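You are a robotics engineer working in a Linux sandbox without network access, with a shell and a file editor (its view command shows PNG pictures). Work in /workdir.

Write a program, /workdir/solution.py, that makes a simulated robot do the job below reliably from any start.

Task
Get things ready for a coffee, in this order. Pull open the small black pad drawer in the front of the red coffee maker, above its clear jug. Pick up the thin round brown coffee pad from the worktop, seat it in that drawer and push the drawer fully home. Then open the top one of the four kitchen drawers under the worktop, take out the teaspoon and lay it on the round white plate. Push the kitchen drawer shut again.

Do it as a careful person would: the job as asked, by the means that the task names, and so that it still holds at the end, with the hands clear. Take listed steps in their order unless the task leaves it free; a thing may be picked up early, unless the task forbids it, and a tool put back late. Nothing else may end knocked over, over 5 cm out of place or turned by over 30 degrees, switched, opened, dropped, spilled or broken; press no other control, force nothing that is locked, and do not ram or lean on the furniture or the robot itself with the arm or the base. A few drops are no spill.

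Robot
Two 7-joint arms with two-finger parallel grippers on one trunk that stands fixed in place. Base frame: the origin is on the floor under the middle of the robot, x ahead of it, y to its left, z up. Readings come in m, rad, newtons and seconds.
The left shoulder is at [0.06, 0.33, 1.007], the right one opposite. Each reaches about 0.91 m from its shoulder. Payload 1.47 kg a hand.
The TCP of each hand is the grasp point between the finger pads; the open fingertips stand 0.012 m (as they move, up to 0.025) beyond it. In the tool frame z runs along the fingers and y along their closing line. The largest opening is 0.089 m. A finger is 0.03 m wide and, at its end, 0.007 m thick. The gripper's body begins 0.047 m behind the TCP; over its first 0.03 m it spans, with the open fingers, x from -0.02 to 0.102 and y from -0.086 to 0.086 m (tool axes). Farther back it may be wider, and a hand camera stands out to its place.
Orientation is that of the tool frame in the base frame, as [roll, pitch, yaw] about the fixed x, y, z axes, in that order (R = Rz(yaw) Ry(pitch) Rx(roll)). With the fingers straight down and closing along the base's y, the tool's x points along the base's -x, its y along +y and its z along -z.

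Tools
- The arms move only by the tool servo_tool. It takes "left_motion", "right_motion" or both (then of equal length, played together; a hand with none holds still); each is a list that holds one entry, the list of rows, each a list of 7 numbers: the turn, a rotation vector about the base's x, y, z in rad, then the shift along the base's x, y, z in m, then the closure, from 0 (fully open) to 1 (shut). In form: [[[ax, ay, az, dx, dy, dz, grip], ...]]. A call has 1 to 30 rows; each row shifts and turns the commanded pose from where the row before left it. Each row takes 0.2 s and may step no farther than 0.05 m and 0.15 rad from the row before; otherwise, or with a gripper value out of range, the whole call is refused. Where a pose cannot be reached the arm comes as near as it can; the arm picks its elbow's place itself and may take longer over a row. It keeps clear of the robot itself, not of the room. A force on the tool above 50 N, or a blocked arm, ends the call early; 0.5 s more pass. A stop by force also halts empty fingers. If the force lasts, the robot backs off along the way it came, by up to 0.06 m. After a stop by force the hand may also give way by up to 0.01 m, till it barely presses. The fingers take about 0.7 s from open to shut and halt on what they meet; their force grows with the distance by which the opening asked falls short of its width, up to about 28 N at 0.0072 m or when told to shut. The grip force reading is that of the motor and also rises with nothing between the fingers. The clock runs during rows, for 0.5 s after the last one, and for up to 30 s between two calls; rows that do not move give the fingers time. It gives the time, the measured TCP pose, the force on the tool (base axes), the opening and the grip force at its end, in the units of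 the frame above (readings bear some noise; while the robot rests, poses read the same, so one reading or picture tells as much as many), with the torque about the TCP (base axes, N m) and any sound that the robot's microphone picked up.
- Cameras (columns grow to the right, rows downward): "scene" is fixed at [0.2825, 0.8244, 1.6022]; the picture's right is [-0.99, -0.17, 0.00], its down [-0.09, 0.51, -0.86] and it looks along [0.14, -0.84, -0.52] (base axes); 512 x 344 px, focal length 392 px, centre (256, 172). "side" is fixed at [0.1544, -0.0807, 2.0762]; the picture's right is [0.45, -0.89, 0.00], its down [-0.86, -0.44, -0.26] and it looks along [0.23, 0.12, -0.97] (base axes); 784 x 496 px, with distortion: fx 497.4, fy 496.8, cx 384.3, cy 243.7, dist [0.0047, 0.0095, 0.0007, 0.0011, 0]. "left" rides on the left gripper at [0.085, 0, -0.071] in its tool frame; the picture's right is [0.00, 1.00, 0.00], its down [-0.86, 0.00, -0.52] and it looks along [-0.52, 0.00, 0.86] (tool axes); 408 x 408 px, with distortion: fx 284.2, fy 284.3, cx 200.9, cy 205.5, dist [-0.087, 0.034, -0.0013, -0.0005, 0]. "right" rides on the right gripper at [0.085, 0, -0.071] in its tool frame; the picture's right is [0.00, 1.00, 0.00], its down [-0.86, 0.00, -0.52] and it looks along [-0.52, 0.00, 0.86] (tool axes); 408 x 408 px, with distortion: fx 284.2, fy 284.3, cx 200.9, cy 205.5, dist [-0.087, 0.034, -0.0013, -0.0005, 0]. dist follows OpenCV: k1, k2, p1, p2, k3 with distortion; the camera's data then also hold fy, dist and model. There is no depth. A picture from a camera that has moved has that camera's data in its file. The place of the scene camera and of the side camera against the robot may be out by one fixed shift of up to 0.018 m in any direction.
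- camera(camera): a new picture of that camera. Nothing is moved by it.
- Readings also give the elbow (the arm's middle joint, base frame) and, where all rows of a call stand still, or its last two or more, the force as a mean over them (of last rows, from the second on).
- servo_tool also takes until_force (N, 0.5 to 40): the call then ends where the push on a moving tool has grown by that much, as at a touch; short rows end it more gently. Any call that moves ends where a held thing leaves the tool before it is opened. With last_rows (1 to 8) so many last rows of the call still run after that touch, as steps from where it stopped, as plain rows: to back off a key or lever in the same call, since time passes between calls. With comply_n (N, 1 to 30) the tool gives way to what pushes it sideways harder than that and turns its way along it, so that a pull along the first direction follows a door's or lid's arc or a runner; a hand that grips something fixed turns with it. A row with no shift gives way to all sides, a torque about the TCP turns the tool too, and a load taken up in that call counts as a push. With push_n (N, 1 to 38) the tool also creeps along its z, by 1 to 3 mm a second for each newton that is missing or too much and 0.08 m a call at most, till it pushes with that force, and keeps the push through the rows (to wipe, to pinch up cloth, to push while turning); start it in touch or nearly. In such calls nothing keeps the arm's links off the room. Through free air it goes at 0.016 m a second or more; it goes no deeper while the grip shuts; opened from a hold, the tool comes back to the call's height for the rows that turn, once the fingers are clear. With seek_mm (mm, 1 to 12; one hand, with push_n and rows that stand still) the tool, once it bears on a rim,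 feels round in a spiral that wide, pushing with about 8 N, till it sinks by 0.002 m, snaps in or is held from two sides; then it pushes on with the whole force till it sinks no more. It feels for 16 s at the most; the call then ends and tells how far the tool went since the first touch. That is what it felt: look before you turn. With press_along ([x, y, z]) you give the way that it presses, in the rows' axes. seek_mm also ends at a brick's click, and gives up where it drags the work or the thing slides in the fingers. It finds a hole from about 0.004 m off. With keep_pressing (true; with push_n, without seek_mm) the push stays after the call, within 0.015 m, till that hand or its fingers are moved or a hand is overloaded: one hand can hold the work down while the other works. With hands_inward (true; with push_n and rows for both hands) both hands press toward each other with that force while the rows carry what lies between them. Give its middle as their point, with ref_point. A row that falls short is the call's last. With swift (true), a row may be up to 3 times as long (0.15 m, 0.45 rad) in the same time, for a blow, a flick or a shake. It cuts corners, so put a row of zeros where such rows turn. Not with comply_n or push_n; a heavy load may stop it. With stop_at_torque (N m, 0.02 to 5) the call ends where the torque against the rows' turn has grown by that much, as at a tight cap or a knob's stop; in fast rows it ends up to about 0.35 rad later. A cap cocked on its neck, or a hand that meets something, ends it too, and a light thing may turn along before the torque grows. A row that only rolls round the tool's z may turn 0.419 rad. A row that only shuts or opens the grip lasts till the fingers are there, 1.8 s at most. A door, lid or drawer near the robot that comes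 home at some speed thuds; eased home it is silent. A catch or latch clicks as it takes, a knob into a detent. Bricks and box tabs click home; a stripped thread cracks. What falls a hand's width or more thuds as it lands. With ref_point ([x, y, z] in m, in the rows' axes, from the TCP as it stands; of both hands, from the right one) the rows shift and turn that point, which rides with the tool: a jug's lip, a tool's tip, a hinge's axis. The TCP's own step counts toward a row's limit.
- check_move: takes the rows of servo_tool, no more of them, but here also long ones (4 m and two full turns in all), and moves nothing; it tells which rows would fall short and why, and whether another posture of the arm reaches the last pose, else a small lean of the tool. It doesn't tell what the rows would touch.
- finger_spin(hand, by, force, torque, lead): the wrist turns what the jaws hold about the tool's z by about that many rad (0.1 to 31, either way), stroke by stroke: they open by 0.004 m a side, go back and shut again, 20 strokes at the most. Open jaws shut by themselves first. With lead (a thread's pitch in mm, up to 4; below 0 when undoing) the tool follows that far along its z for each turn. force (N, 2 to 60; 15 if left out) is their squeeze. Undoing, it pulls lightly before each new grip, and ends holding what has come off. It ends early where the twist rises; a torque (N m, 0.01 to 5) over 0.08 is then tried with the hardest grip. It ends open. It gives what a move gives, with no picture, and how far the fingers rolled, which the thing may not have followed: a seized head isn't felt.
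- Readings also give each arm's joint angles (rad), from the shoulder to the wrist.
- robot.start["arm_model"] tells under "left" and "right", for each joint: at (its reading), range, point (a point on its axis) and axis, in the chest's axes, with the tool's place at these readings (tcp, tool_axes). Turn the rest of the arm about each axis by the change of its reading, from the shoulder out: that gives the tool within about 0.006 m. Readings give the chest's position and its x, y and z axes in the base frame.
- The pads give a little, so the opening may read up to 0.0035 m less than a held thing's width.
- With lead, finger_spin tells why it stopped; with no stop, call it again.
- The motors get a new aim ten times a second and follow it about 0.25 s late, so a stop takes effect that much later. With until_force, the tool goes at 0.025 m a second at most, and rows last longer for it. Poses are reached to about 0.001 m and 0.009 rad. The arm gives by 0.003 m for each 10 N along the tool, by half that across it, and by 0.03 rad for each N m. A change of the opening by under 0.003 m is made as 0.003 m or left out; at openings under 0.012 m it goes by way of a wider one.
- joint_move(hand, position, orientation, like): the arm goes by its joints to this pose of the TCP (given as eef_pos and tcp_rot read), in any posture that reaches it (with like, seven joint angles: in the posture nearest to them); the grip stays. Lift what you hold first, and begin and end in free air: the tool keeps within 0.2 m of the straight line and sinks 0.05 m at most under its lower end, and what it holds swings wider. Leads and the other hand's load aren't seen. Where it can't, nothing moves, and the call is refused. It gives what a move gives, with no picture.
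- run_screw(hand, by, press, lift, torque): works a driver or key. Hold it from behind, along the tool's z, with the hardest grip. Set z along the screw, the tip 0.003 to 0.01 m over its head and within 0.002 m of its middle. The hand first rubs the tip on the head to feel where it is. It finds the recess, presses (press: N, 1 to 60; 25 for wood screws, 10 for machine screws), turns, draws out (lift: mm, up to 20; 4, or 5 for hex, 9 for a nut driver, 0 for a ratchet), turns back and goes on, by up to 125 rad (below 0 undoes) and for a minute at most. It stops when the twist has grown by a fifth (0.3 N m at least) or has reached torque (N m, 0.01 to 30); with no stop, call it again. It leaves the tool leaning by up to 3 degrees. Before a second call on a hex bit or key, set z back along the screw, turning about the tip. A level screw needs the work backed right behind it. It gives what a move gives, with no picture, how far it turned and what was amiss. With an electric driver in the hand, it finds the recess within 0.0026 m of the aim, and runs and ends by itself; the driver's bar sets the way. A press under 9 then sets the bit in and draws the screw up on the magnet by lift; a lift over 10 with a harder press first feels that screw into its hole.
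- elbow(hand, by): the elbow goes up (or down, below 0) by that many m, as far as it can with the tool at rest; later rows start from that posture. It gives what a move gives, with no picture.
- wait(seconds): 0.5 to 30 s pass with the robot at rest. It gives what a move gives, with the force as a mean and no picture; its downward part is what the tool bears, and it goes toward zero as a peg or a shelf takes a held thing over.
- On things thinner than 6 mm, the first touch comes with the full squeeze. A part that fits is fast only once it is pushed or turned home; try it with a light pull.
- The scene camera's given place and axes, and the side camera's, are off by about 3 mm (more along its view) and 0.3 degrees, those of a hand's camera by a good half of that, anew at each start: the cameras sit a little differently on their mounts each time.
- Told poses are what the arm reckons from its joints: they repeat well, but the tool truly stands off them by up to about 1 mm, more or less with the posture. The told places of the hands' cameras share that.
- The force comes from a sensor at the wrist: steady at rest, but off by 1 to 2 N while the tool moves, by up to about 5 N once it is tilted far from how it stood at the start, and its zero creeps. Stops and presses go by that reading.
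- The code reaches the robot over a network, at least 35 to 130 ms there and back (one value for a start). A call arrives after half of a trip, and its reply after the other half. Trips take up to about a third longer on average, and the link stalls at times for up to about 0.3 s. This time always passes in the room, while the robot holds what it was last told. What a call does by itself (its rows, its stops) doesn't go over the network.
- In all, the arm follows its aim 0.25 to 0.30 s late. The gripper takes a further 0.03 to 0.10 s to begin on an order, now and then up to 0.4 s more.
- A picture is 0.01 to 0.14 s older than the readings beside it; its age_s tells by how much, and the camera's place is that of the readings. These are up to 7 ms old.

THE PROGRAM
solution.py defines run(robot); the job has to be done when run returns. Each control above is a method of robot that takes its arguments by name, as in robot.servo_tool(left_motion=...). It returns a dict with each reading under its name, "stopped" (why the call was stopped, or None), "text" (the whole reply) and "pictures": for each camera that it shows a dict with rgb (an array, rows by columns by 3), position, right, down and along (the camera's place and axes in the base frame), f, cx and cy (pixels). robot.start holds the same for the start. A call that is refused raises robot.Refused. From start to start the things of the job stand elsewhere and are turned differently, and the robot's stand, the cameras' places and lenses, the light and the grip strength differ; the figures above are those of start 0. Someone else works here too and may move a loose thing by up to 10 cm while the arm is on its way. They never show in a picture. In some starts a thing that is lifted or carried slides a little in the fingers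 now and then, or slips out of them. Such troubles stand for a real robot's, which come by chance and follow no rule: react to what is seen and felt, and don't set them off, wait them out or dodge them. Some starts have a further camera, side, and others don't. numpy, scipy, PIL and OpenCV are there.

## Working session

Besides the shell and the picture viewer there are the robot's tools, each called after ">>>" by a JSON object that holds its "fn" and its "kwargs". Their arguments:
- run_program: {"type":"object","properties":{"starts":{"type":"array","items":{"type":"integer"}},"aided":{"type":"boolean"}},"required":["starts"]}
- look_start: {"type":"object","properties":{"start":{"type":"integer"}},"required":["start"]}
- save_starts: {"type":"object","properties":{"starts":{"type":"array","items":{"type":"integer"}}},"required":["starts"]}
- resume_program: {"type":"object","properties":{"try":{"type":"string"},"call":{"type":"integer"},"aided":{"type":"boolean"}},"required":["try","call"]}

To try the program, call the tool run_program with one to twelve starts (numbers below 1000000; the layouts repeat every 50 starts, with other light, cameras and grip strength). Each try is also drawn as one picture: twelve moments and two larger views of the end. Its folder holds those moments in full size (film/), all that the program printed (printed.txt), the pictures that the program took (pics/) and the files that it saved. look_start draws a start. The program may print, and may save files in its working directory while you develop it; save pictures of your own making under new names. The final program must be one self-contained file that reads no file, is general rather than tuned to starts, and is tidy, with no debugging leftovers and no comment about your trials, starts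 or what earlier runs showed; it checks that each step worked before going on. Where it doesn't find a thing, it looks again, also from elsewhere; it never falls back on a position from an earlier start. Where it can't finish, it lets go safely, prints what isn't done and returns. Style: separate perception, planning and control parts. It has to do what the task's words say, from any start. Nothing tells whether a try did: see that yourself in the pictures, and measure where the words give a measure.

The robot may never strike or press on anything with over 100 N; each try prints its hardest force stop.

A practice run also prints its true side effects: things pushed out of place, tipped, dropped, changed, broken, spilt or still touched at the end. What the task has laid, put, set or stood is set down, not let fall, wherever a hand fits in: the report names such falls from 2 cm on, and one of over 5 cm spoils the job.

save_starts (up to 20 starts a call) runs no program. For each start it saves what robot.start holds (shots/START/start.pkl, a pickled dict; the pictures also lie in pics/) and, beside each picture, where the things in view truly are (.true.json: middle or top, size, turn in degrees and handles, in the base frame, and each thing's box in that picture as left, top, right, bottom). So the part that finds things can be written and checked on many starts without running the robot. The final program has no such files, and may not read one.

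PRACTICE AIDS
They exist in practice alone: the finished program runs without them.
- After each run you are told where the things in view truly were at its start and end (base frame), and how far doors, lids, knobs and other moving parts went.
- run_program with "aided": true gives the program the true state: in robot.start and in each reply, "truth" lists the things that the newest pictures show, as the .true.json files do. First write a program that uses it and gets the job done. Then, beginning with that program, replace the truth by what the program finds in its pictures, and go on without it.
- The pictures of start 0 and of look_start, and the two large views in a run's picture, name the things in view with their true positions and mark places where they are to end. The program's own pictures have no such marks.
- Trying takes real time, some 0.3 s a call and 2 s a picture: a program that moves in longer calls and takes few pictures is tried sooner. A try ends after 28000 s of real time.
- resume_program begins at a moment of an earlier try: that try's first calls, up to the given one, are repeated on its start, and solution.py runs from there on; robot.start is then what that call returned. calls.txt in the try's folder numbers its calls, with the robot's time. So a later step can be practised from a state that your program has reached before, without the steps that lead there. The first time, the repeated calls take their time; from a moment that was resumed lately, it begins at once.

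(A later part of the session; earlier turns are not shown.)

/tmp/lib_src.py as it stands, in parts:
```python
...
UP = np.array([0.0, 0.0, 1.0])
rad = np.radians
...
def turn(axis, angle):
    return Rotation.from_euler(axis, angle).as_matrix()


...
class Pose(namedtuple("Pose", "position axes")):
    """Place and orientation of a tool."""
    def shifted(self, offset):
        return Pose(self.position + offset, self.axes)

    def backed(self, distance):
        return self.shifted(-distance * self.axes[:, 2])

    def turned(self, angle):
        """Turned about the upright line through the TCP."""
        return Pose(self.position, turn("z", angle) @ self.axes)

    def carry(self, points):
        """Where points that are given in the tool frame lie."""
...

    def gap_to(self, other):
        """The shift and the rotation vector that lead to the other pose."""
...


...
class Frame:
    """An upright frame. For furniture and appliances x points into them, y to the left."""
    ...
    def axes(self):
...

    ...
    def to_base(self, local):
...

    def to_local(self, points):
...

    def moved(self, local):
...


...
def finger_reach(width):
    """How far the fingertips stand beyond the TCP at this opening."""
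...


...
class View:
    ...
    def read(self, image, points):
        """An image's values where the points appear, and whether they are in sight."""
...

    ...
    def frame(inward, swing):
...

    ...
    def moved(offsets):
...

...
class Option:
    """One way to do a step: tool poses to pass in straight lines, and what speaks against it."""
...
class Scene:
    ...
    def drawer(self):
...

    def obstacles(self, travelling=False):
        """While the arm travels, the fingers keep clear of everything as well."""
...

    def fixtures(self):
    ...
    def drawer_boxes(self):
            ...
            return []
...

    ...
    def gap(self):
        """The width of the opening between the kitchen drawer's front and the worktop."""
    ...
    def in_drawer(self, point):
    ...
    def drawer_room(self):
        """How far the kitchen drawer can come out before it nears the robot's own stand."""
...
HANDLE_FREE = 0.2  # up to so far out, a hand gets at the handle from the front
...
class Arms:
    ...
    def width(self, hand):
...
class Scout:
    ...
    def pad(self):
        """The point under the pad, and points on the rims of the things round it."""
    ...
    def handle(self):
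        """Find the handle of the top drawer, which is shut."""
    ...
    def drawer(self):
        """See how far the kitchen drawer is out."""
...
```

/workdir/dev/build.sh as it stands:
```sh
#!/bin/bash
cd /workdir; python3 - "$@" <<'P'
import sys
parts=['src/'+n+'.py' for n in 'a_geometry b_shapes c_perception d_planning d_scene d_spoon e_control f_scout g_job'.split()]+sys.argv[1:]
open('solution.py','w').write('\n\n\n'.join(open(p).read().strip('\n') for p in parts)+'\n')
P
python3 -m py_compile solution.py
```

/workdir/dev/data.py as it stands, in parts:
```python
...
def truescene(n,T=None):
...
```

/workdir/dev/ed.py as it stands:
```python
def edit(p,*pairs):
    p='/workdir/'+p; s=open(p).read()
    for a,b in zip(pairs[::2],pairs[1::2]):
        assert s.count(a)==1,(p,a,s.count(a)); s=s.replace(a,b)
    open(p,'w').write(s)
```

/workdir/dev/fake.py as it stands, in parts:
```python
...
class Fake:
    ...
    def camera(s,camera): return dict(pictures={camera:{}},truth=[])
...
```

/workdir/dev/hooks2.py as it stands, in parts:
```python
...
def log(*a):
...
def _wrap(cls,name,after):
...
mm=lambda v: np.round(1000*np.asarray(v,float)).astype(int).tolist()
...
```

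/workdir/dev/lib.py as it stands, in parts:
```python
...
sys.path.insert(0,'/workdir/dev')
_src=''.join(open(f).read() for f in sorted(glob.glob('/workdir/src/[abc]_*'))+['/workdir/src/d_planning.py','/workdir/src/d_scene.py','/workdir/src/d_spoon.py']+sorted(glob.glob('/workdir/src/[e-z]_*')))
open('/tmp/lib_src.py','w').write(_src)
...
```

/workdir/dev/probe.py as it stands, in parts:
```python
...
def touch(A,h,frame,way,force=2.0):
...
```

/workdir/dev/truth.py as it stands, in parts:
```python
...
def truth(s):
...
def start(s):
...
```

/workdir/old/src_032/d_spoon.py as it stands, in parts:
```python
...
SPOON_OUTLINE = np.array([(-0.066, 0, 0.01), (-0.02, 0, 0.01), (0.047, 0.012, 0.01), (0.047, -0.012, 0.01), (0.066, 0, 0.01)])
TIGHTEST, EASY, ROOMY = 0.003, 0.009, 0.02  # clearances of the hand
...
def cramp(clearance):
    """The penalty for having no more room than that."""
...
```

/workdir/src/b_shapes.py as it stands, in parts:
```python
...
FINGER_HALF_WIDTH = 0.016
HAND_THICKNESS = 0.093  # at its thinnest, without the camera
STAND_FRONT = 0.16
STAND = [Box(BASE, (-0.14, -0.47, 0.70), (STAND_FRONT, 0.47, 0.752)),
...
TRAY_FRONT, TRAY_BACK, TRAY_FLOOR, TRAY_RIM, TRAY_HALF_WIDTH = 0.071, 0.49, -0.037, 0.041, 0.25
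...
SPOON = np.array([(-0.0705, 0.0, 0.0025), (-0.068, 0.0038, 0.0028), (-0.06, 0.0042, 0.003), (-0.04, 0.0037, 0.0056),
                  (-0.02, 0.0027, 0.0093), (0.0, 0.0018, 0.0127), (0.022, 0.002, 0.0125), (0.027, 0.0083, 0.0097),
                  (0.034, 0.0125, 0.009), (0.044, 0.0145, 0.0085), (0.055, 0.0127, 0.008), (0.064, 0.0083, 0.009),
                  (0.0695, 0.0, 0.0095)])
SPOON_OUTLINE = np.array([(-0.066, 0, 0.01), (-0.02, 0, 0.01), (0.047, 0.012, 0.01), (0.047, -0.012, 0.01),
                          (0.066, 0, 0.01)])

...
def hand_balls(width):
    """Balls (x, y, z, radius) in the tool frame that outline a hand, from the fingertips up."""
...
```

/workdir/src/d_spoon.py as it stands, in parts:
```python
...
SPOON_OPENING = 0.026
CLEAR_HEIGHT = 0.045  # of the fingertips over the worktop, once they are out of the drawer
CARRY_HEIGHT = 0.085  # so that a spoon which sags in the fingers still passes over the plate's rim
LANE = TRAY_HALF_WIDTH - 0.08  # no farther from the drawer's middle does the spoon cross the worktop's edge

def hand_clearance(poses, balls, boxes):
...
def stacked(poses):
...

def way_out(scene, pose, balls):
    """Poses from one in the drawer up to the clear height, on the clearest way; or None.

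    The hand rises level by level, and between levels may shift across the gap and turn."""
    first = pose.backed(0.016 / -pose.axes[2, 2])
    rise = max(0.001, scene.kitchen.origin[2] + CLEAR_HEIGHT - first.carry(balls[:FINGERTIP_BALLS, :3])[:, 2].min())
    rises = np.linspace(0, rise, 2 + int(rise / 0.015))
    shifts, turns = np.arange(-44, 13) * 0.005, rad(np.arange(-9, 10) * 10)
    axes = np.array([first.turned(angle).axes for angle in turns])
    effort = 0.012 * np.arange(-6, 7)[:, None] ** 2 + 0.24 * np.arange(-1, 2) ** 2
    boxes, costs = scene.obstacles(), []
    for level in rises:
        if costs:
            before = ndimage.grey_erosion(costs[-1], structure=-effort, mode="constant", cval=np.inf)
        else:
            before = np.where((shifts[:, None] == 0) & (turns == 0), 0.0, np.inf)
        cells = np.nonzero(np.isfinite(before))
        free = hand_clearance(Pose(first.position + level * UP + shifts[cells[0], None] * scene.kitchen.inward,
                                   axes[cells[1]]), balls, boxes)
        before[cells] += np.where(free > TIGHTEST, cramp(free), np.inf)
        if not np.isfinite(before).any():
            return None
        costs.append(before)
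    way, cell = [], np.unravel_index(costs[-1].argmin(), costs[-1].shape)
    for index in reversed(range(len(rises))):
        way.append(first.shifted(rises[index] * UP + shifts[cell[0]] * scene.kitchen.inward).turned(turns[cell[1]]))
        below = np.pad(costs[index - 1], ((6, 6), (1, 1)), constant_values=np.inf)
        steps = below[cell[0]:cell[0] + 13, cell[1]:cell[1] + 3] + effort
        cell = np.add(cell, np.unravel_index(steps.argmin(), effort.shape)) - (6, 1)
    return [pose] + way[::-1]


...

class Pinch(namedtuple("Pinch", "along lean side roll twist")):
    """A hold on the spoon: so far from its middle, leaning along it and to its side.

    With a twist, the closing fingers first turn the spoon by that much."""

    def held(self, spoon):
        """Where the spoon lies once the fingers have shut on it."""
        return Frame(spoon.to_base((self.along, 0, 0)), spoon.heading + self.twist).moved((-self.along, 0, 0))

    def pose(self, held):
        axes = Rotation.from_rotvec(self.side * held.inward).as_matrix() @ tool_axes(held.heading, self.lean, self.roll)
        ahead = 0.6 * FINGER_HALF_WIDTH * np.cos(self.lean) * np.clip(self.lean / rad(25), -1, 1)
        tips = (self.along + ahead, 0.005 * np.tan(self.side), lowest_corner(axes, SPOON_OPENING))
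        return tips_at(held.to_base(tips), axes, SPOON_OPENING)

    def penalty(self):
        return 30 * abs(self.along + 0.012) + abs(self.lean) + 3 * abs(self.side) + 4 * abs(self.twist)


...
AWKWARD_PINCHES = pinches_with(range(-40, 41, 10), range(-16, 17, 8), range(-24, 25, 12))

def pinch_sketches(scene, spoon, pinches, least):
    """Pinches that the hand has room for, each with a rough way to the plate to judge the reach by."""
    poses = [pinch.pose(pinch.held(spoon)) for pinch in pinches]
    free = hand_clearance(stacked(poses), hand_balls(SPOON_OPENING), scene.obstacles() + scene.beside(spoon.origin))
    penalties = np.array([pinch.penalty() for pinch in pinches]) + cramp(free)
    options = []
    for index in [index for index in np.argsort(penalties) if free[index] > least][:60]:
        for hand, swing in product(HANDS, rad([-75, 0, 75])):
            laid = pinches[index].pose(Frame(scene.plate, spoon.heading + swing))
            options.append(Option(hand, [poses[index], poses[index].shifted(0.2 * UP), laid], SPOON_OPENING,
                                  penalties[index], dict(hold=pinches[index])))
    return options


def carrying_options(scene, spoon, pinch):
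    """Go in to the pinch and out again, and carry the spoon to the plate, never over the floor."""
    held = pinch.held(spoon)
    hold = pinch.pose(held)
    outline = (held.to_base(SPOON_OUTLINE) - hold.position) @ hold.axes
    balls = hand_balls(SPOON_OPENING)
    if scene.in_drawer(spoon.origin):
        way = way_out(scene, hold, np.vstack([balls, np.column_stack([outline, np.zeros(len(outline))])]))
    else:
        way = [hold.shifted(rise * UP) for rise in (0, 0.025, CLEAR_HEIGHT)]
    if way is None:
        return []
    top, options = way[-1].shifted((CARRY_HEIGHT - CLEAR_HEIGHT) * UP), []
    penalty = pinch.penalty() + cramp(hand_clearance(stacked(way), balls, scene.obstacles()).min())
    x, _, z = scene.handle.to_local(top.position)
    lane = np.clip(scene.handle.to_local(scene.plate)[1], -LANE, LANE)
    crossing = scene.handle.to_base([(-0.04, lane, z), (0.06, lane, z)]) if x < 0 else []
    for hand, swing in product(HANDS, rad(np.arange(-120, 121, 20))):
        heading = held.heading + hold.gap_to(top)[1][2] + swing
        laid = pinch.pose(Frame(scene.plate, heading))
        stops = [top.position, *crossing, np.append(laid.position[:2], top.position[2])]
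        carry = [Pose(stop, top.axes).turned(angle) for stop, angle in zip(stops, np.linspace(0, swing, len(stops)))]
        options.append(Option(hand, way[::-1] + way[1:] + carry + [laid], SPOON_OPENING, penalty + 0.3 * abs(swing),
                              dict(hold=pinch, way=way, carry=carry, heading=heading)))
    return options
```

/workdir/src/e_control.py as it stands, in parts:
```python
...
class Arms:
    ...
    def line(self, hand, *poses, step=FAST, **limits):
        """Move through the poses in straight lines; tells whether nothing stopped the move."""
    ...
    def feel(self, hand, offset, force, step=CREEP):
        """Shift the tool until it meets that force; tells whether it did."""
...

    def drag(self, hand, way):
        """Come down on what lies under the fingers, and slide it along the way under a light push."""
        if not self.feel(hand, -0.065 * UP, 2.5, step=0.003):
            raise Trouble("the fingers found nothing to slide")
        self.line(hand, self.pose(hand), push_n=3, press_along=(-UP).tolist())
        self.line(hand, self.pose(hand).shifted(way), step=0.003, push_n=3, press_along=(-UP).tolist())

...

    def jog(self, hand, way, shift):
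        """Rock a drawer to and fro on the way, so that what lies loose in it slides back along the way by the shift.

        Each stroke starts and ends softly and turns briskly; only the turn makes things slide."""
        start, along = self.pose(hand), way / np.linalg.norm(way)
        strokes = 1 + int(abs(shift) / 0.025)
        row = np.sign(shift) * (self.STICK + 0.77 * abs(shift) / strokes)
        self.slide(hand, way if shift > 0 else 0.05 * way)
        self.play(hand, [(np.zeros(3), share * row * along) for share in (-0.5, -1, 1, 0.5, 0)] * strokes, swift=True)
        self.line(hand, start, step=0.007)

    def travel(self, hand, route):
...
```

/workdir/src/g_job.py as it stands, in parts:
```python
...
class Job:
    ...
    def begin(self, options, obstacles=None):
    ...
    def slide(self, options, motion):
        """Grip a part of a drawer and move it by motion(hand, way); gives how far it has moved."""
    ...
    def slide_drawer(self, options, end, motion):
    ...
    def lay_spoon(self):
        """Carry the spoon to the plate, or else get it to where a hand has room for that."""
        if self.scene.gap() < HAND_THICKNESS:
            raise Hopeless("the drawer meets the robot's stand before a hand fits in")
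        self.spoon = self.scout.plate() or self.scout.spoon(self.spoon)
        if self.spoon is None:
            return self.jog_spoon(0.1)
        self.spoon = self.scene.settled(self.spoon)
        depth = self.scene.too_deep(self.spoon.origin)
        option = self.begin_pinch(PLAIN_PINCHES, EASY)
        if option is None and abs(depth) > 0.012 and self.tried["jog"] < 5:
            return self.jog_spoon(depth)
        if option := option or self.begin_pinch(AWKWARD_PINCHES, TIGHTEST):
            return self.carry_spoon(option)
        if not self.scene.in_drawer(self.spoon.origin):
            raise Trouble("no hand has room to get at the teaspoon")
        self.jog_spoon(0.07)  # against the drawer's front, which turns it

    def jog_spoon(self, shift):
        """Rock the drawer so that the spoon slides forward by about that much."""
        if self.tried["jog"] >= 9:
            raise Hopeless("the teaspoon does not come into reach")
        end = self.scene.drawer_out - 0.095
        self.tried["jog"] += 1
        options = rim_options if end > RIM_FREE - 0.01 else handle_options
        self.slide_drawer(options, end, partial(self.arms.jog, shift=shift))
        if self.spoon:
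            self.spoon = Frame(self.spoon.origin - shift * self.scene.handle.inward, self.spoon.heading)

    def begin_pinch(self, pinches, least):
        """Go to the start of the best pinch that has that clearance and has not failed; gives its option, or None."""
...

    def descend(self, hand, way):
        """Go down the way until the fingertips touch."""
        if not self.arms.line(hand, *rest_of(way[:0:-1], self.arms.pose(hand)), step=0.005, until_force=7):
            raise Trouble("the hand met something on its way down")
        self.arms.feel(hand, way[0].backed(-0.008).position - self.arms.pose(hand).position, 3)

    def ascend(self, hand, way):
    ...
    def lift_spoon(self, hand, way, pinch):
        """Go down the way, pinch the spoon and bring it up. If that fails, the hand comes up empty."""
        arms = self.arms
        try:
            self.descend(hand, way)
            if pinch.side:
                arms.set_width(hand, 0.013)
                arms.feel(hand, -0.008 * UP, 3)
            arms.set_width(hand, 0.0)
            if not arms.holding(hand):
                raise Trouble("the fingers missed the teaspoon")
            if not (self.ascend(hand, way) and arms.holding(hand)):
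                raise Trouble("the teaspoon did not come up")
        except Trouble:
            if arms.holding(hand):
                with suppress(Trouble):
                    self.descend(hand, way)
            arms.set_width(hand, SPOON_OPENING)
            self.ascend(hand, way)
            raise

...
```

```bash
cd /workdir; python3 - <<'P'
import sys; sys.path.insert(0,'dev')
from ed import edit
edit('src/b_shapes.py',
'''HAND_THICKNESS = 0.093  # at its thinnest, without the camera
''','''HAND_BACK = np.array([(-0.0565, 0.0, -0.081)])  # the lower edge of the block that stands out opposite the camera
''',
'''SPOON_OUTLINE = np.array([(-0.066, 0, 0.01), (-0.02, 0, 0.01), (0.047, 0.012, 0.01), (0.047, -0.012, 0.01),
                          (0.066, 0, 0.01)])''',
'''SPOON_OUTLINE = np.array([(0.047, 0.012, 0.01), (0.047, -0.012, 0.01),
                          *((x, 0, 0.01) for x in (-0.066, -0.043, -0.02, 0.002, 0.025, 0.066))])''')
edit('src/d_spoon.py',
'''LANE = TRAY''','''NARROWEST_GAP = 0.078  # of the drawer, through which the fingertips get down to the spoon's arched neck
WEDGE_DEPTH = 0.035  # of the last part of the way down through such a gap, where the hand rubs on both sides
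LANE = TRAY''',
'''def way_out(scene, pose, balls):
    """Poses from one in the drawer up to the clear height, on the clearest way; or None.

    The hand rises level by level, and between levels may shift across the gap and turn."""
    first = pose.backed(0.016 / -pose.axes[2, 2])
''','''def way_out(scene, pose, balls, wedged):
    """Poses from one in the drawer up to the clear height, on the clearest way; or None.

    The hand rises level by level, and between levels may shift across the gap and turn the spoon:
    into line with the gap or, if the hand is wedged in it, front end up."""
    first = pose.shifted(WEDGE_DEPTH * UP) if wedged else pose.backed(0.016 / -pose.axes[2, 2])
''',
'''    axes = np.array([first.turned(angle).axes for angle in turns])
''','''    axes = Rotation.from_rotvec(np.outer(turns, scene.kitchen.axes[:, 1] if wedged else UP)).as_matrix() @ first.axes
''',
'''        way.append(first.shifted(rises[index] * UP + shifts[cell[0]] * scene.kitchen.inward).turned(turns[cell[1]]))
''','''        way.append(Pose(first.position + rises[index] * UP + shifts[cell[0]] * scene.kitchen.inward, axes[cell[1]]))
''',
'''class Pinch(namedtuple("Pinch", "along lean side roll twist")):''','''class Pinch(namedtuple("Pinch", "along lean side roll twist wedged", defaults=[False])):''',
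'''def pinch_sketches(''','''def wedged_pinch(scene, spoon):
    """A pinch through a gap that is hardly wider than the hand, and the frame in which it will hold the spoon.

    The hand stands square to the drawer and leans back, so that the drawer's front passes between its body and its
    camera. That leaves it one place across the gap; None if the spoon's handle does not cross that place."""
    kitchen, slack = scene.kitchen, scene.gap() - NARROWEST_GAP
    inward = spoon.inward @ kitchen.inward
    facing = np.sign(inward)
    pinch = Pinch(0.0, facing * np.interp(slack, (0.006, 0.018), rad([25, 17])), 0.0, np.arccos(facing), 0.0, True)
    heading = kitchen.heading + pinch.roll
    place = -kitchen.to_local(pinch.pose(Frame(kitchen.origin, heading)).carry(HAND_BACK))[0, 0] - slack / 2
    along = (place - kitchen.to_local(spoon.origin)[0]) / inward
    if abs(inward) < np.cos(rad(50)) or not -0.045 < along < 0.028:
        return None
    crossing = Frame(spoon.to_base((along, 0, 0)), heading)
    along = facing * min(facing * along, scene.drawer().to_local(crossing.origin)[0] - TRAY_FRONT - SPOON[-1, 0])
    return crossing.moved((-along, 0, 0)), pinch._replace(along=along)


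def pinch_sketches(''',
'''        way = way_out(scene, hold, np.vstack([balls, np.column_stack([outline, np.zeros(len(outline))])]))
''','''        way = way_out(scene, hold, np.vstack([balls, np.pad(outline, ((0, 0), (0, 1)))]), pinch.wedged)
''',
'''    top, options = way[-1].shifted((CARRY_HEIGHT - CLEAR_HEIGHT) * UP), []
    penalty = pinch.penalty() + cramp(hand_clearance(stacked(way), balls, scene.obstacles()).min())
''','''    free, turned, options = way[pinch.wedged:], hold.gap_to(way[-1])[1][2], []
    top = Pose(way[-1].position + (CARRY_HEIGHT - CLEAR_HEIGHT) * UP, hold.turned(turned).axes)
    penalty = pinch.penalty() + cramp(hand_clearance(stacked(free), balls, scene.obstacles()).min())
''',
'''        heading = held.heading + hold.gap_to(top)[1][2] + swing
''','''        heading = held.heading + turned + swing
''',
'''Option(hand, way[::-1] + way[1:] + carry + [laid], SPOON_OPENING, penalty + 0.3 * abs(swing),''',
'''Option(hand, free[::-1] + free[1:] + carry + [laid], SPOON_OPENING, penalty + 0.3 * abs(swing),''')
edit('src/e_control.py',
'''    def drag(self, hand, way):''','''    def wedge(self, hand, height):
        """Ease the tool down a tight gap towards that height, giving way to the gap's sides."""
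        for force in (4, 7):
            pose = self.pose(hand)
            self.line(hand, pose.shifted((height - pose.position[2]) * UP), step=0.0015, until_force=force, comply_n=1)

    def drag(self, hand, way):''',
'''    def jog(self, hand, way, shift):''','''    def jog(self, hand, way, shift, back):''',
'''        Each stroke starts and ends softly and turns briskly; only the turn makes things slide."""''',
'''        Each stroke starts and ends softly and turns briskly; only the turn makes things slide. At the end
        the motion back(hand, way) returns the drawer to where it was."""''',
'''        self.line(hand, start, step=0.007)
''','''        back(hand, start.position - self.pose(hand).position)
''')
edit('src/g_job.py',
'''        if self.scene.gap() < HAND_THICKNESS:''','''        if self.scene.gap() < NARROWEST_GAP:''',
'''        if option := option or self.begin_pinch(AWKWARD_PINCHES, TIGHTEST):''',
'''        if option := option or self.begin_pinch(AWKWARD_PINCHES, TIGHTEST) or self.begin_wedged_pinch():''',
'''        self.slide_drawer(options, end, partial(self.arms.jog, shift=shift))
''','''        back = self.arms.slide_to_touch if self.scene.drawer_room() < HANDLE_FREE else self.arms.slide
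        self.slide_drawer(options, end, partial(self.arms.jog, shift=shift, back=back))
''',
'''    def descend(self, hand, way):
        """Go down the way until the fingertips touch."""
''','''    def begin_wedged_pinch(self):
        plan = self.scene.in_drawer(self.spoon.origin) and wedged_pinch(self.scene, self.spoon)
        return plan and self.mover.begin(carrying_options(self.scene, *plan))

    def descend(self, hand, way, pinch):
        """Go down the way until the fingertips touch, or the hand sits in the gap."""
''',
'''        self.arms.feel(hand, way[0].backed(-0.008).position - self.arms.pose(hand).position, 3)
''','''        if pinch.wedged:
            self.arms.wedge(hand, way[0].position[2] - 0.006)
        else:
            self.arms.feel(hand, way[0].backed(-0.008).position - self.arms.pose(hand).position, 3)
''',
'''            self.descend(hand, way)
            if pinch.side''','''            self.descend(hand, way, pinch)
            if pinch.side''',
'''                    self.descend(hand, way)
''','''                    self.descend(hand, way, pinch)
''')
P
cat > dev/slot2.py <<'P'
from data import *
def draw(sc,way,held,pinch,name):
    S=2500; im=np.full((900,900,3),255,np.uint8); H=sc.handle
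    px=lambda p:(int(550+S*p[0]),int(780-S*p[2]))
    for b in [sc.fixtures()[0]]+sc.drawer_boxes()[:3]+sc.drawer_boxes()[-1:]:
        lo,hi=H.to_local(b.frame.to_base(b.low)),H.to_local(b.frame.to_base(b.high)); cv2.rectangle(im,px(lo),px(hi),(150,150,150),-1)
    sp=(held.to_base(SPOON*(1,0,1))-way[0].position)@way[0].axes; balls=hand_balls(SPOON_OPENING)
    for i,p in enumerate(way):
        col=tuple(int(c) for c in cv2.applyColorMap(np.uint8([[255*i/len(way)]]),cv2.COLORMAP_JET)[0,0])
        cv2.polylines(im,[np.array([px(q) for q in H.to_local(p.carry(sp))])],False,col,2)
        pol=np.array([(0.0155,0,0.0245),(0.0155,0,-0.047),(0.027,0,-0.047),(0.032,0,-0.09),(0.034,0,-0.118),(0.066,0,-0.097),(0.076,0,-0.079),(0.096,0,-0.068),(0.11,0,-0.092),(0.039,0,-0.14),(-0.039,0,-0.14),(-0.039,0,-0.122),(-0.0565,0,-0.122),(-0.0565,0,-0.081),(-0.026,0,-0.081),(-0.019,0,-0.047),(-0.0155,0,-0.047),(-0.0155,0,0.0245)])
        if i in (0,1,3,5,7,len(way)-1): cv2.polylines(im,[np.array([px(q) for q in H.to_local(p.carry(pol))])],True,col,1)
    return cv2.resize(im,(600,600),interpolation=cv2.INTER_AREA)
ims=[]
for n,out,(x,y,yaw) in ((32,0.141,(0.001,0.098,-2)),(35,0.141,(0.001,0.137,141)),(35,0.155,(-0.017,-0.17,22))):
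    sc=truescene(n); sc.drawer_out=out; sc.plate=np.array(TR.truth(n)['plate 2h']['top'])
    spoon=Frame(sc.handle.to_base((x,y,TRAY_FLOOR)),sc.handle.heading+rad(yaw))
    held,pinch=wedged_pinch(sc,spoon); os=carrying_options(sc,held,pinch); print(n,out,np.round(pinch,3),len(os))
    if not os: continue
    way=os[0].notes['way']; balls=hand_balls(SPOON_OPENING)
    for p in way: print('   ',np.round(1000*sc.handle.to_local(p.position)),round(np.degrees(np.arcsin(p.axes[:,2]@sc.handle.inward))),'stub',np.round(1000*sc.kitchen.to_local(p.carry(HAND_BACK))[0],1),'free',np.round(1000*hand_clearance(p,balls,sc.obstacles()),1),np.round(1000*hand_clearance(p,balls,sc.obstacles(True)),1))
    ims.append(draw(sc,way,held,pinch,''))
cv2.imwrite('/workdir/view/m.png',np.hstack(ims))
P
cd dev; python3 slot2.py 2>&1 | grep -v Warn
```

```text
32 0.141 [-0.016  0.436  0.     0.     0.     1.   ] 26
    [-17.  99.  -8.] 25 stub [ -2.   98.6 -24.9] free -7.5 -7.5
    [-17.  99.  27.] 25 stub [-2.  98.6 10.1] free 4.4 4.4
    [-7. 99. 41.] 35 stub [-9.2 98.6 25.7] free 11.6 11.6
    [-17.  99.  55.] 25 stub [-2.  98.6 38.4] free 6.1 6.1
    [-22.  99.  69.] 15 stub [ 9.6 98.6 48.1] free 8.1 8.1
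    [-27.  99.  83.] 5 stub [20.3 98.6 55. ] free 11.5 11.5
    [-42.  99.  98.] -5 stub [19.4 98.6 59.3] free 18.7 18.7
    [-52.  99. 112.] -15 stub [21.6 98.6 61.3] free 21.7 21.7
    [-62.  99. 126.] -15 stub [11.6 98.6 75.5] free 32.5 32.5
    [-72.  99. 140.] -15 stub [ 1.6 98.6 89.7] free 43.2 43.2
    [-72.  99. 154.] -15 stub [  1.6  98.6 103.8] free 56.7 56.7
    [-72.  99. 168.] -15 stub [  1.6  98.6 118. ] free 70.4 59.8
    [-72.  99. 182.] -15 stub [  1.6  98.6 132.1] free 81.9 63.5
35 0.141 [ 0.021 -0.436  0.     3.142  0.     1.   ] 26
    [-17. 150.  -8.] 25 stub [ -2.  150.3 -24.9] free -7.5 -7.5
    [-17. 150.  27.] 25 stub [ -2.  150.3  10.1] free 4.4 4.4
    [ -7. 150.  41.] 35 stub [ -9.2 150.3  25.7] free 11.6 11.6
    [-17. 150.  55.] 35 stub [-19.2 150.3  39.9] free 12.5 12.5
    [-27. 150.  69.] 25 stub [-12.  150.3  52.6] free 11.3 11.3
    [-27. 150.  83.] 15 stub [  4.6 150.3  62.3] free 10.6 9.1
    [-47. 150.  98.] 5 stub [  0.3 150.3  69.2] free 20.2 20.2
    [-62. 150. 112.] -5 stub [ -0.6 150.3  73.5] free 16.5 16.5
    [-82. 150. 126.] -5 stub [-20.6 150.3  87.7] free 29.1 29.1
    [-87. 150. 140.] -5 stub [-25.6 150.3 101.8] free 42.0 42.0
    [-87. 150. 154.] -5 stub [-25.6 150.3 116. ] free 56.1 56.1
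    [-87. 150. 168.] -5 stub [-25.6 150.3 130.1] free 70.2 70.2
    [-87. 150. 182.] -5 stub [-25.6 150.3 144.3] free 84.3 74.7
35 0.155 [-0.022  0.297  0.     0.     0.     1.   ] 26
    [ -37. -178.   -9.] 17 stub [  -9.  -177.9  -29.1] free -0.1 -0.1
    [ -37. -178.   26.] 17 stub [  -9.  -177.9    5.9] free 11.0 11.0
    [ -27. -178.   40.] 27 stub [ -15.8 -177.9   24. ] free 16.7 16.7
    [ -27. -178.   54.] 27 stub [ -15.8 -177.9   38.1] free 18.9 18.9
    [ -32. -178.   68.] 17 stub [  -4.  -177.9   48.5] free 15.0 15.0
    [ -32. -178.   83.] 7 stub [  11.9 -177.9   56. ] free 16.6 16.6
    [ -52. -178.   97.] -3 stub [   6.3 -177.9   60.8] free 26.0 26.0
    [ -67. -178.  111.] -13 stub [   3.9 -177.9   63.3] free 20.2 20.2
    [ -82. -178.  125.] -13 stub [ -11.1 -177.9   77.4] free 31.1 31.1
    [ -87. -178.  139.] -13 stub [ -16.1 -177.9   91.6] free 42.6 42.6
    [ -87. -178.  154.] -13 stub [ -16.1 -177.9  105.8] free 56.1 56.1
    [ -87. -178.  168.] -13 stub [ -16.1 -177.9  120. ] free 69.9 69.9
    [ -87. -178.  182.] -13 stub [ -16.1 -177.9  134.2] free 83.9 77.7
```

View /workdir/view/m.png

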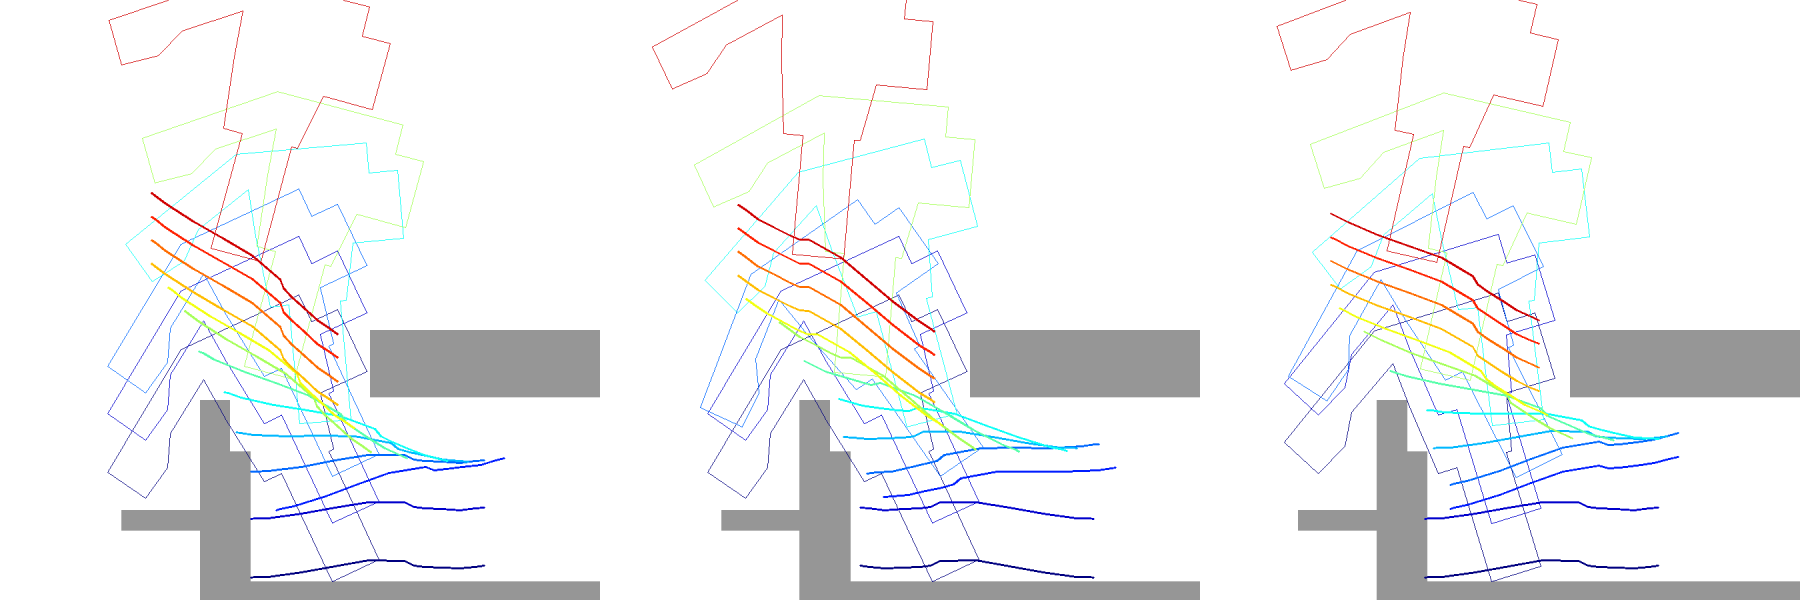

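```bash
cd /workdir; python3 - <<'P'
import sys; sys.path.insert(0,'dev')
from ed import edit
edit('src/d_spoon.py',
'''    outline = (held.to_base(SPOON_OUTLINE) - hold.position) @ hold.axes
''','''    outline = held.to_base(SPOON_OUTLINE)
    if pinch.wedged:  # the fingertips stop short of the floor, so the spoon hangs lower in them
        outline = np.vstack([outline, outline - 0.016 * UP])
    outline = (outline - hold.position) @ hold.axes
''',
'''[0, 0] - slack / 2
''','''[0, 0] - 0.001 - slack / 4
''')
s=open('dev/hooks2.py').read()
s+='''
def _wedge(self,r,hand,height):
    sc=JOB[0].scene; P=self.pose(hand); c=sc.handle.to_local(P.carry(np.array([(x,0,finger_reach(self.width(hand))) for x in (0.0155,-0.0155)])))
    log('  WEDGE tip',np.round(1000*(c[c[:,2].argmin()]-(0,0,TRAY_FLOOR)),1),'stub',np.round(1000*sc.kitchen.to_local(P.carry(HAND_BACK))[0],1),'gap',mm(sc.gap()))
_wrap(Arms,'wedge',_wedge)
'''
open('dev/hooks2.py','w').write(s)
P
cd dev; python3 slot2.py 2>&1 | grep -v Warn | awk '{print}' | cut -c1-90 | grep -v " 1[3-9][0-9]\.\] " ; cd ..; dev/build.sh dev/hooks2.py
```

```text
32 0.141 [-0.016  0.436  0.     0.     0.     1.   ] 0
35 0.141 [ 0.021 -0.436  0.     3.142  0.     1.   ] 26
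    [-17. 150.  -8.] 25 stub [ -2.  150.3 -24.9] free -7.5 -7.5
    [-17. 150.  27.] 25 stub [ -2.  150.3  10.1] free 4.4 4.4
    [ -7. 150.  41.] 35 stub [ -9.2 150.3  25.7] free 11.6 11.6
    [-17. 150.  55.] 35 stub [-19.2 150.3  39.9] free 12.5 12.5
    [-22. 150.  69.] 25 stub [ -7.  150.3  52.6] free 6.7 6.7
    [-27. 150.  83.] 15 stub [  4.6 150.3  62.3] free 10.6 9.1
    [-27. 150.  98.] 5 stub [ 20.3 150.3  69.2] free 11.5 10.2
    [-52. 150. 112.] -5 stub [  9.4 150.3  73.5] free 21.2 21.2
    [-62. 150. 126.] -15 stub [ 11.6 150.3  75.5] free 32.5 32.5
35 0.155 [-0.018  0.297  0.     0.     0.     1.   ] 26
    [ -34. -176.   -9.] 17 stub [  -5.5 -176.5  -29.1] free 3.4 -0.0
    [ -34. -176.   26.] 17 stub [  -5.5 -176.5    5.9] free 7.5 7.5
    [ -24. -176.   40.] 27 stub [ -12.3 -176.5   24. ] free 14.1 14.1
    [ -24. -176.   54.] 27 stub [ -12.3 -176.5   38.1] free 15.5 15.5
    [ -24. -176.   68.] 17 stub [   4.5 -176.5   48.5] free 9.8 9.8
    [ -29. -176.   83.] 7 stub [  15.4 -176.5   56. ] free 13.1 13.1
    [ -49. -176.   97.] -3 stub [   9.8 -176.5   60.8] free 26.1 26.1
    [ -64. -176.  111.] -13 stub [   7.4 -176.5   63.3] free 22.1 22.1
    [ -79. -176.  125.] -13 stub [  -7.6 -176.5   77.4] free 31.1 31.1
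```

>>> {"fn": "run_program", "kwargs": {"starts": [32,35,40], "aided": true}}

```text
start 32: the program ran to its end; ended at 1099 s after 544 calls; force stops 0; side effects: none; picture: runs/059_start32/film.png
truly, at the start (base frame, m): coffee maker pad drawer middle [0.505, -0.575, 1.09], slid to -0.0 (shut 0.0, open 0.115); coffee pad middle [0.482, -0.36, 0.915], turned -49.0 degrees; top cooker side unit drawer middle [0.614, -0.411, 0.778], slid to 0.0 (shut 0.0, open 0.475); plate 2h top [0.269, -0.58, 0.915], turned -45.0 degrees; plate middle [0.269, -0.58, 0.921], turned -45.0 degrees; coffee maker switch middle [0.379, -0.647, 0.943], turned to -10.0 degrees (shut -10.0, open 10.0); egg boiler lid middle [0.198, -0.933, 1.023], turned -135.0 degrees; egg boiler switch middle [0.13, -0.854, 0.943], turned to -10.0 degrees (shut -10.0, open 10.0); coffee maker tank middle [0.458, -0.723, 1.01], turned -135.0 degrees
truly, at the end (base frame, m): coffee maker pad drawer middle [0.505, -0.575, 1.09], slid to 0.0 (shut 0.0, open 0.115); coffee pad middle [0.513, -0.583, 1.089], turned 19.0 degrees; top cooker side unit drawer middle [0.614, -0.411, 0.778], slid to 0.0 (shut 0.0, open 0.475); plate 2h top [0.269, -0.58, 0.915], turned -45.0 degrees; plate middle [0.269, -0.58, 0.921], turned -45.0 degrees; coffee maker switch middle [0.379, -0.648, 0.943], turned to -10.0 degrees (shut -10.0, open 10.0); egg boiler switch middle [0.13, -0.854, 0.943], turned to -10.0 degrees (shut -10.0, open 10.0); egg boiler lid middle [0.198, -0.933, 1.023], turned -135.0 degrees; coffee maker tank middle [0.458, -0.724, 1.01], turned -135.0 degrees; coffee jug middle [0.498, -0.568, 0.992], turned -135.0 degrees
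truly, parts that move: coffee maker pad drawer slides from 0 (shut) to 115 (open) mm: -0 at the start, -0 to 111.3 on the way, 0 at the end; top cooker side unit drawer slides from 0 (shut) to 475 (open) mm: 0 at the start, 0 to 141.4 on the way, 0 at the end; coffee maker switch turns from -10 (shut) to 10 (open) degrees: -10 at the start, -10 to -10 on the way, -10 at the end; egg boiler switch turns from -10 (shut) to 10 (open) degrees: -10 at the start, -10 to -10 on the way, -10 at the end; toaster browning dial turns from 0 (shut) to 250 (open) degrees: 100 at the start, 100 to 100 on the way, 100 at the end; coffee maker socket switch turns from -10 (shut) to 10 (open) degrees: 10 at the start, 10 to 10 on the way, 10 at the end; toaster cancel button slides from 0 (shut) to 2 (open) mm: -0 at the start, -0 to -0 on the way, -0 at the end; toaster lever slides from 0 (shut) to 76 (open) mm: -0 at the start, -0 to -0 on the way, -0 at the end
Trying to lay the teaspoon on the plate: the fingers missed the teaspoon.
Trying to lay the teaspoon on the plate: the fingers missed the teaspoon.
Trying to lay the teaspoon on the plate: the fingers missed the teaspoon.
Trying to lay the teaspoon on the plate: the fingers missed the teaspoon.
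Trying to lay the teaspoon on the plate: the fingers missed the teaspoon.
Trying to lay the teaspoon on the plate: the fingers missed the teaspoon.
Trying to lay the teaspoon on the plate: the fingers missed the teaspoon.
Trying to lay the teaspoon on the plate: the fingers missed the teaspoon.
Trying to lay the teaspoon on the plate: the fingers missed the teaspoon.
Trying to lay the teaspoon on the plate: the fingers missed the teaspoon.
undone ['lay the teaspoon on the plate']

start 35: the program ran to its end; ended at 553 s after 294 calls; force stops 0; side effects: none; picture: runs/059_start35/film.png
truly, at the start (base frame, m): coffee maker pad drawer middle [0.505, -0.504, 1.09], slid to -0.0 (shut 0.0, open 0.115); coffee pad middle [0.451, -0.291, 0.915], turned -68.0 degrees; top cooker side unit drawer middle [0.614, -0.341, 0.778], slid to 0.0 (shut 0.0, open 0.475); plate 2h top [0.292, -0.435, 0.915], turned 30.0 degrees; plate middle [0.292, -0.435, 0.921], turned 30.0 degrees; coffee jug middle [0.498, -0.497, 0.992], turned -135.0 degrees; coffee maker switch middle [0.379, -0.577, 0.943], turned to -10.0 degrees (shut -10.0, open 10.0); coffee maker middle [0.493, -0.574, 1.035], turned -135.0 degrees; coffee maker tank middle [0.458, -0.652, 1.01], turned -135.0 degrees
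truly, at the end (base frame, m): coffee maker pad drawer middle [0.505, -0.505, 1.09], slid to 0.0 (shut 0.0, open 0.115); coffee pad middle [0.513, -0.512, 1.089], turned -46.0 degrees; top cooker side unit drawer middle [0.614, -0.341, 0.778], slid to 0.0 (shut 0.0, open 0.475); teaspoon middle [0.286, -0.414, 0.927], turned -14.0 degrees; plate 2h top [0.292, -0.435, 0.915], turned 30.0 degrees; egg boiler lid middle [0.198, -0.863, 1.023], turned -135.0 degrees; egg boiler switch middle [0.13, -0.783, 0.943], turned to -10.0 degrees (shut -10.0, open 10.0); coffee maker tank middle [0.458, -0.653, 1.01], turned -135.0 degrees; plate middle [0.292, -0.435, 0.921], turned 30.0 degrees; egg boiler middle [0.183, -0.847, 0.945], turned -135.0 degrees
truly, parts that move: coffee maker pad drawer slides from 0 (shut) to 115 (open) mm: -0 at the start, -0 to 112.3 on the way, 0 at the end; top cooker side unit drawer slides from 0 (shut) to 475 (open) mm: 0 at the start, 0 to 141.3 on the way, 0 at the end; coffee maker switch turns from -10 (shut) to 10 (open) degrees: -10 at the start, -10 to -10 on the way, -10 at the end; egg boiler switch turns from -10 (shut) to 10 (open) degrees: -10 at the start, -10 to -10 on the way, -10 at the end; toaster lever slides from 0 (shut) to 76 (open) mm: -0 at the start, -0 to -0 on the way, -0 at the end; toaster cancel button slides from 0 (shut) to 2 (open) mm: -0 at the start, -0 to -0 on the way, -0 at the end; toaster browning dial turns from 0 (shut) to 250 (open) degrees: 100 at the start, 100 to 100 on the way, 100 at the end; second cooker side unit drawer slides from 0 (shut) to 475 (open) mm: 0 at the start, 0 to 0 on the way, 0 at the end
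Trying to lay the teaspoon on the plate: the teaspoon did not come up.
Trying to lay the teaspoon on the plate: the fingers missed the teaspoon.
undone []

start 40: the program ran to its end; ended at 511 s after 318 calls; force stops 0; side effects: none; picture: runs/059_start40/film.png
truly, at the start (base frame, m): coffee maker pad drawer middle [0.787, 0.222, 1.09], slid to -0.0 (shut 0.0, open 0.115); coffee pad middle [0.532, 0.156, 0.915], turned 139.0 degrees; coffee basket top [0.796, 0.23, 1.083], turned -45.0 degrees; top cooker side unit drawer middle [0.624, 0.331, 0.778], slid to 0.0 (shut 0.0, open 0.475); plate 2h top [0.774, -0.047, 0.915], turned -52.0 degrees
truly, at the end (base frame, m): coffee maker pad drawer middle [0.788, 0.221, 1.09], slid to 0.0 (shut 0.0, open 0.115); coffee pad middle [0.795, 0.228, 1.089], turned 19.0 degrees; coffee basket top [0.796, 0.229, 1.083], turned -45.0 degrees; top cooker side unit drawer middle [0.624, 0.331, 0.778], slid to 0.0 (shut 0.0, open 0.475); teaspoon middle [0.765, -0.038, 0.926], turned 16.0 degrees; plate 2h top [0.774, -0.047, 0.915], turned -52.0 degrees; kettle lid middle [0.25, 0.838, 1.125], turned to -0.0 degrees (shut 0.0, open 82.0); kettle middle [0.231, 0.858, 1.024], turned 135.0 degrees; toaster lever middle [0.496, 0.566, 1.036], slid to -0.0 (shut 0.0, open 0.076); mug middle [-0.01, 0.787, 0.956], turned -15.0 degrees; kettle base middle [0.253, 0.836, 0.921], turned 135.0 degrees; toaster browning dial middle [0.44, 0.468, 0.948], turned to 100.0 degrees (shut 0.0, open 250.0); toaster middle [0.518, 0.588, 1.005], turned -45.0 degrees
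truly, parts that move: coffee maker pad drawer slides from 0 (shut) to 115 (open) mm: -0 at the start, -0 to 109.4 on the way, 0 at the end; top cooker side unit drawer slides from 0 (shut) to 475 (open) mm: 0 at the start, 0 to 155.2 on the way, 0 at the end; kettle lid turns from 0 (shut) to 82 (open) degrees: -0 at the start, -0 to -0 on the way, -0 at the end; toaster lever slides from 0 (shut) to 76 (open) mm: -0 at the start, -0 to -0 on the way, -0 at the end; toaster cancel button slides from 0 (shut) to 2 (open) mm: -0 at the start, -0 to -0 on the way, -0 at the end; toaster browning dial turns from 0 (shut) to 250 (open) degrees: 100 at the start, 100 to 100 on the way, 100 at the end; coffee maker switch turns from -10 (shut) to 10 (open) degrees: -10 at the start, -10 to -10 on the way, -10 at the end; coffee maker socket switch turns from -10 (shut) to 10 (open) degrees: 10 at the start, 10 to 10 on the way, 10 at the end
Trying to seat the coffee pad in its drawer: the pad did not get to the drawer.
Trying to seat the coffee pad in its drawer: the fingers missed the pad.
undone []
```

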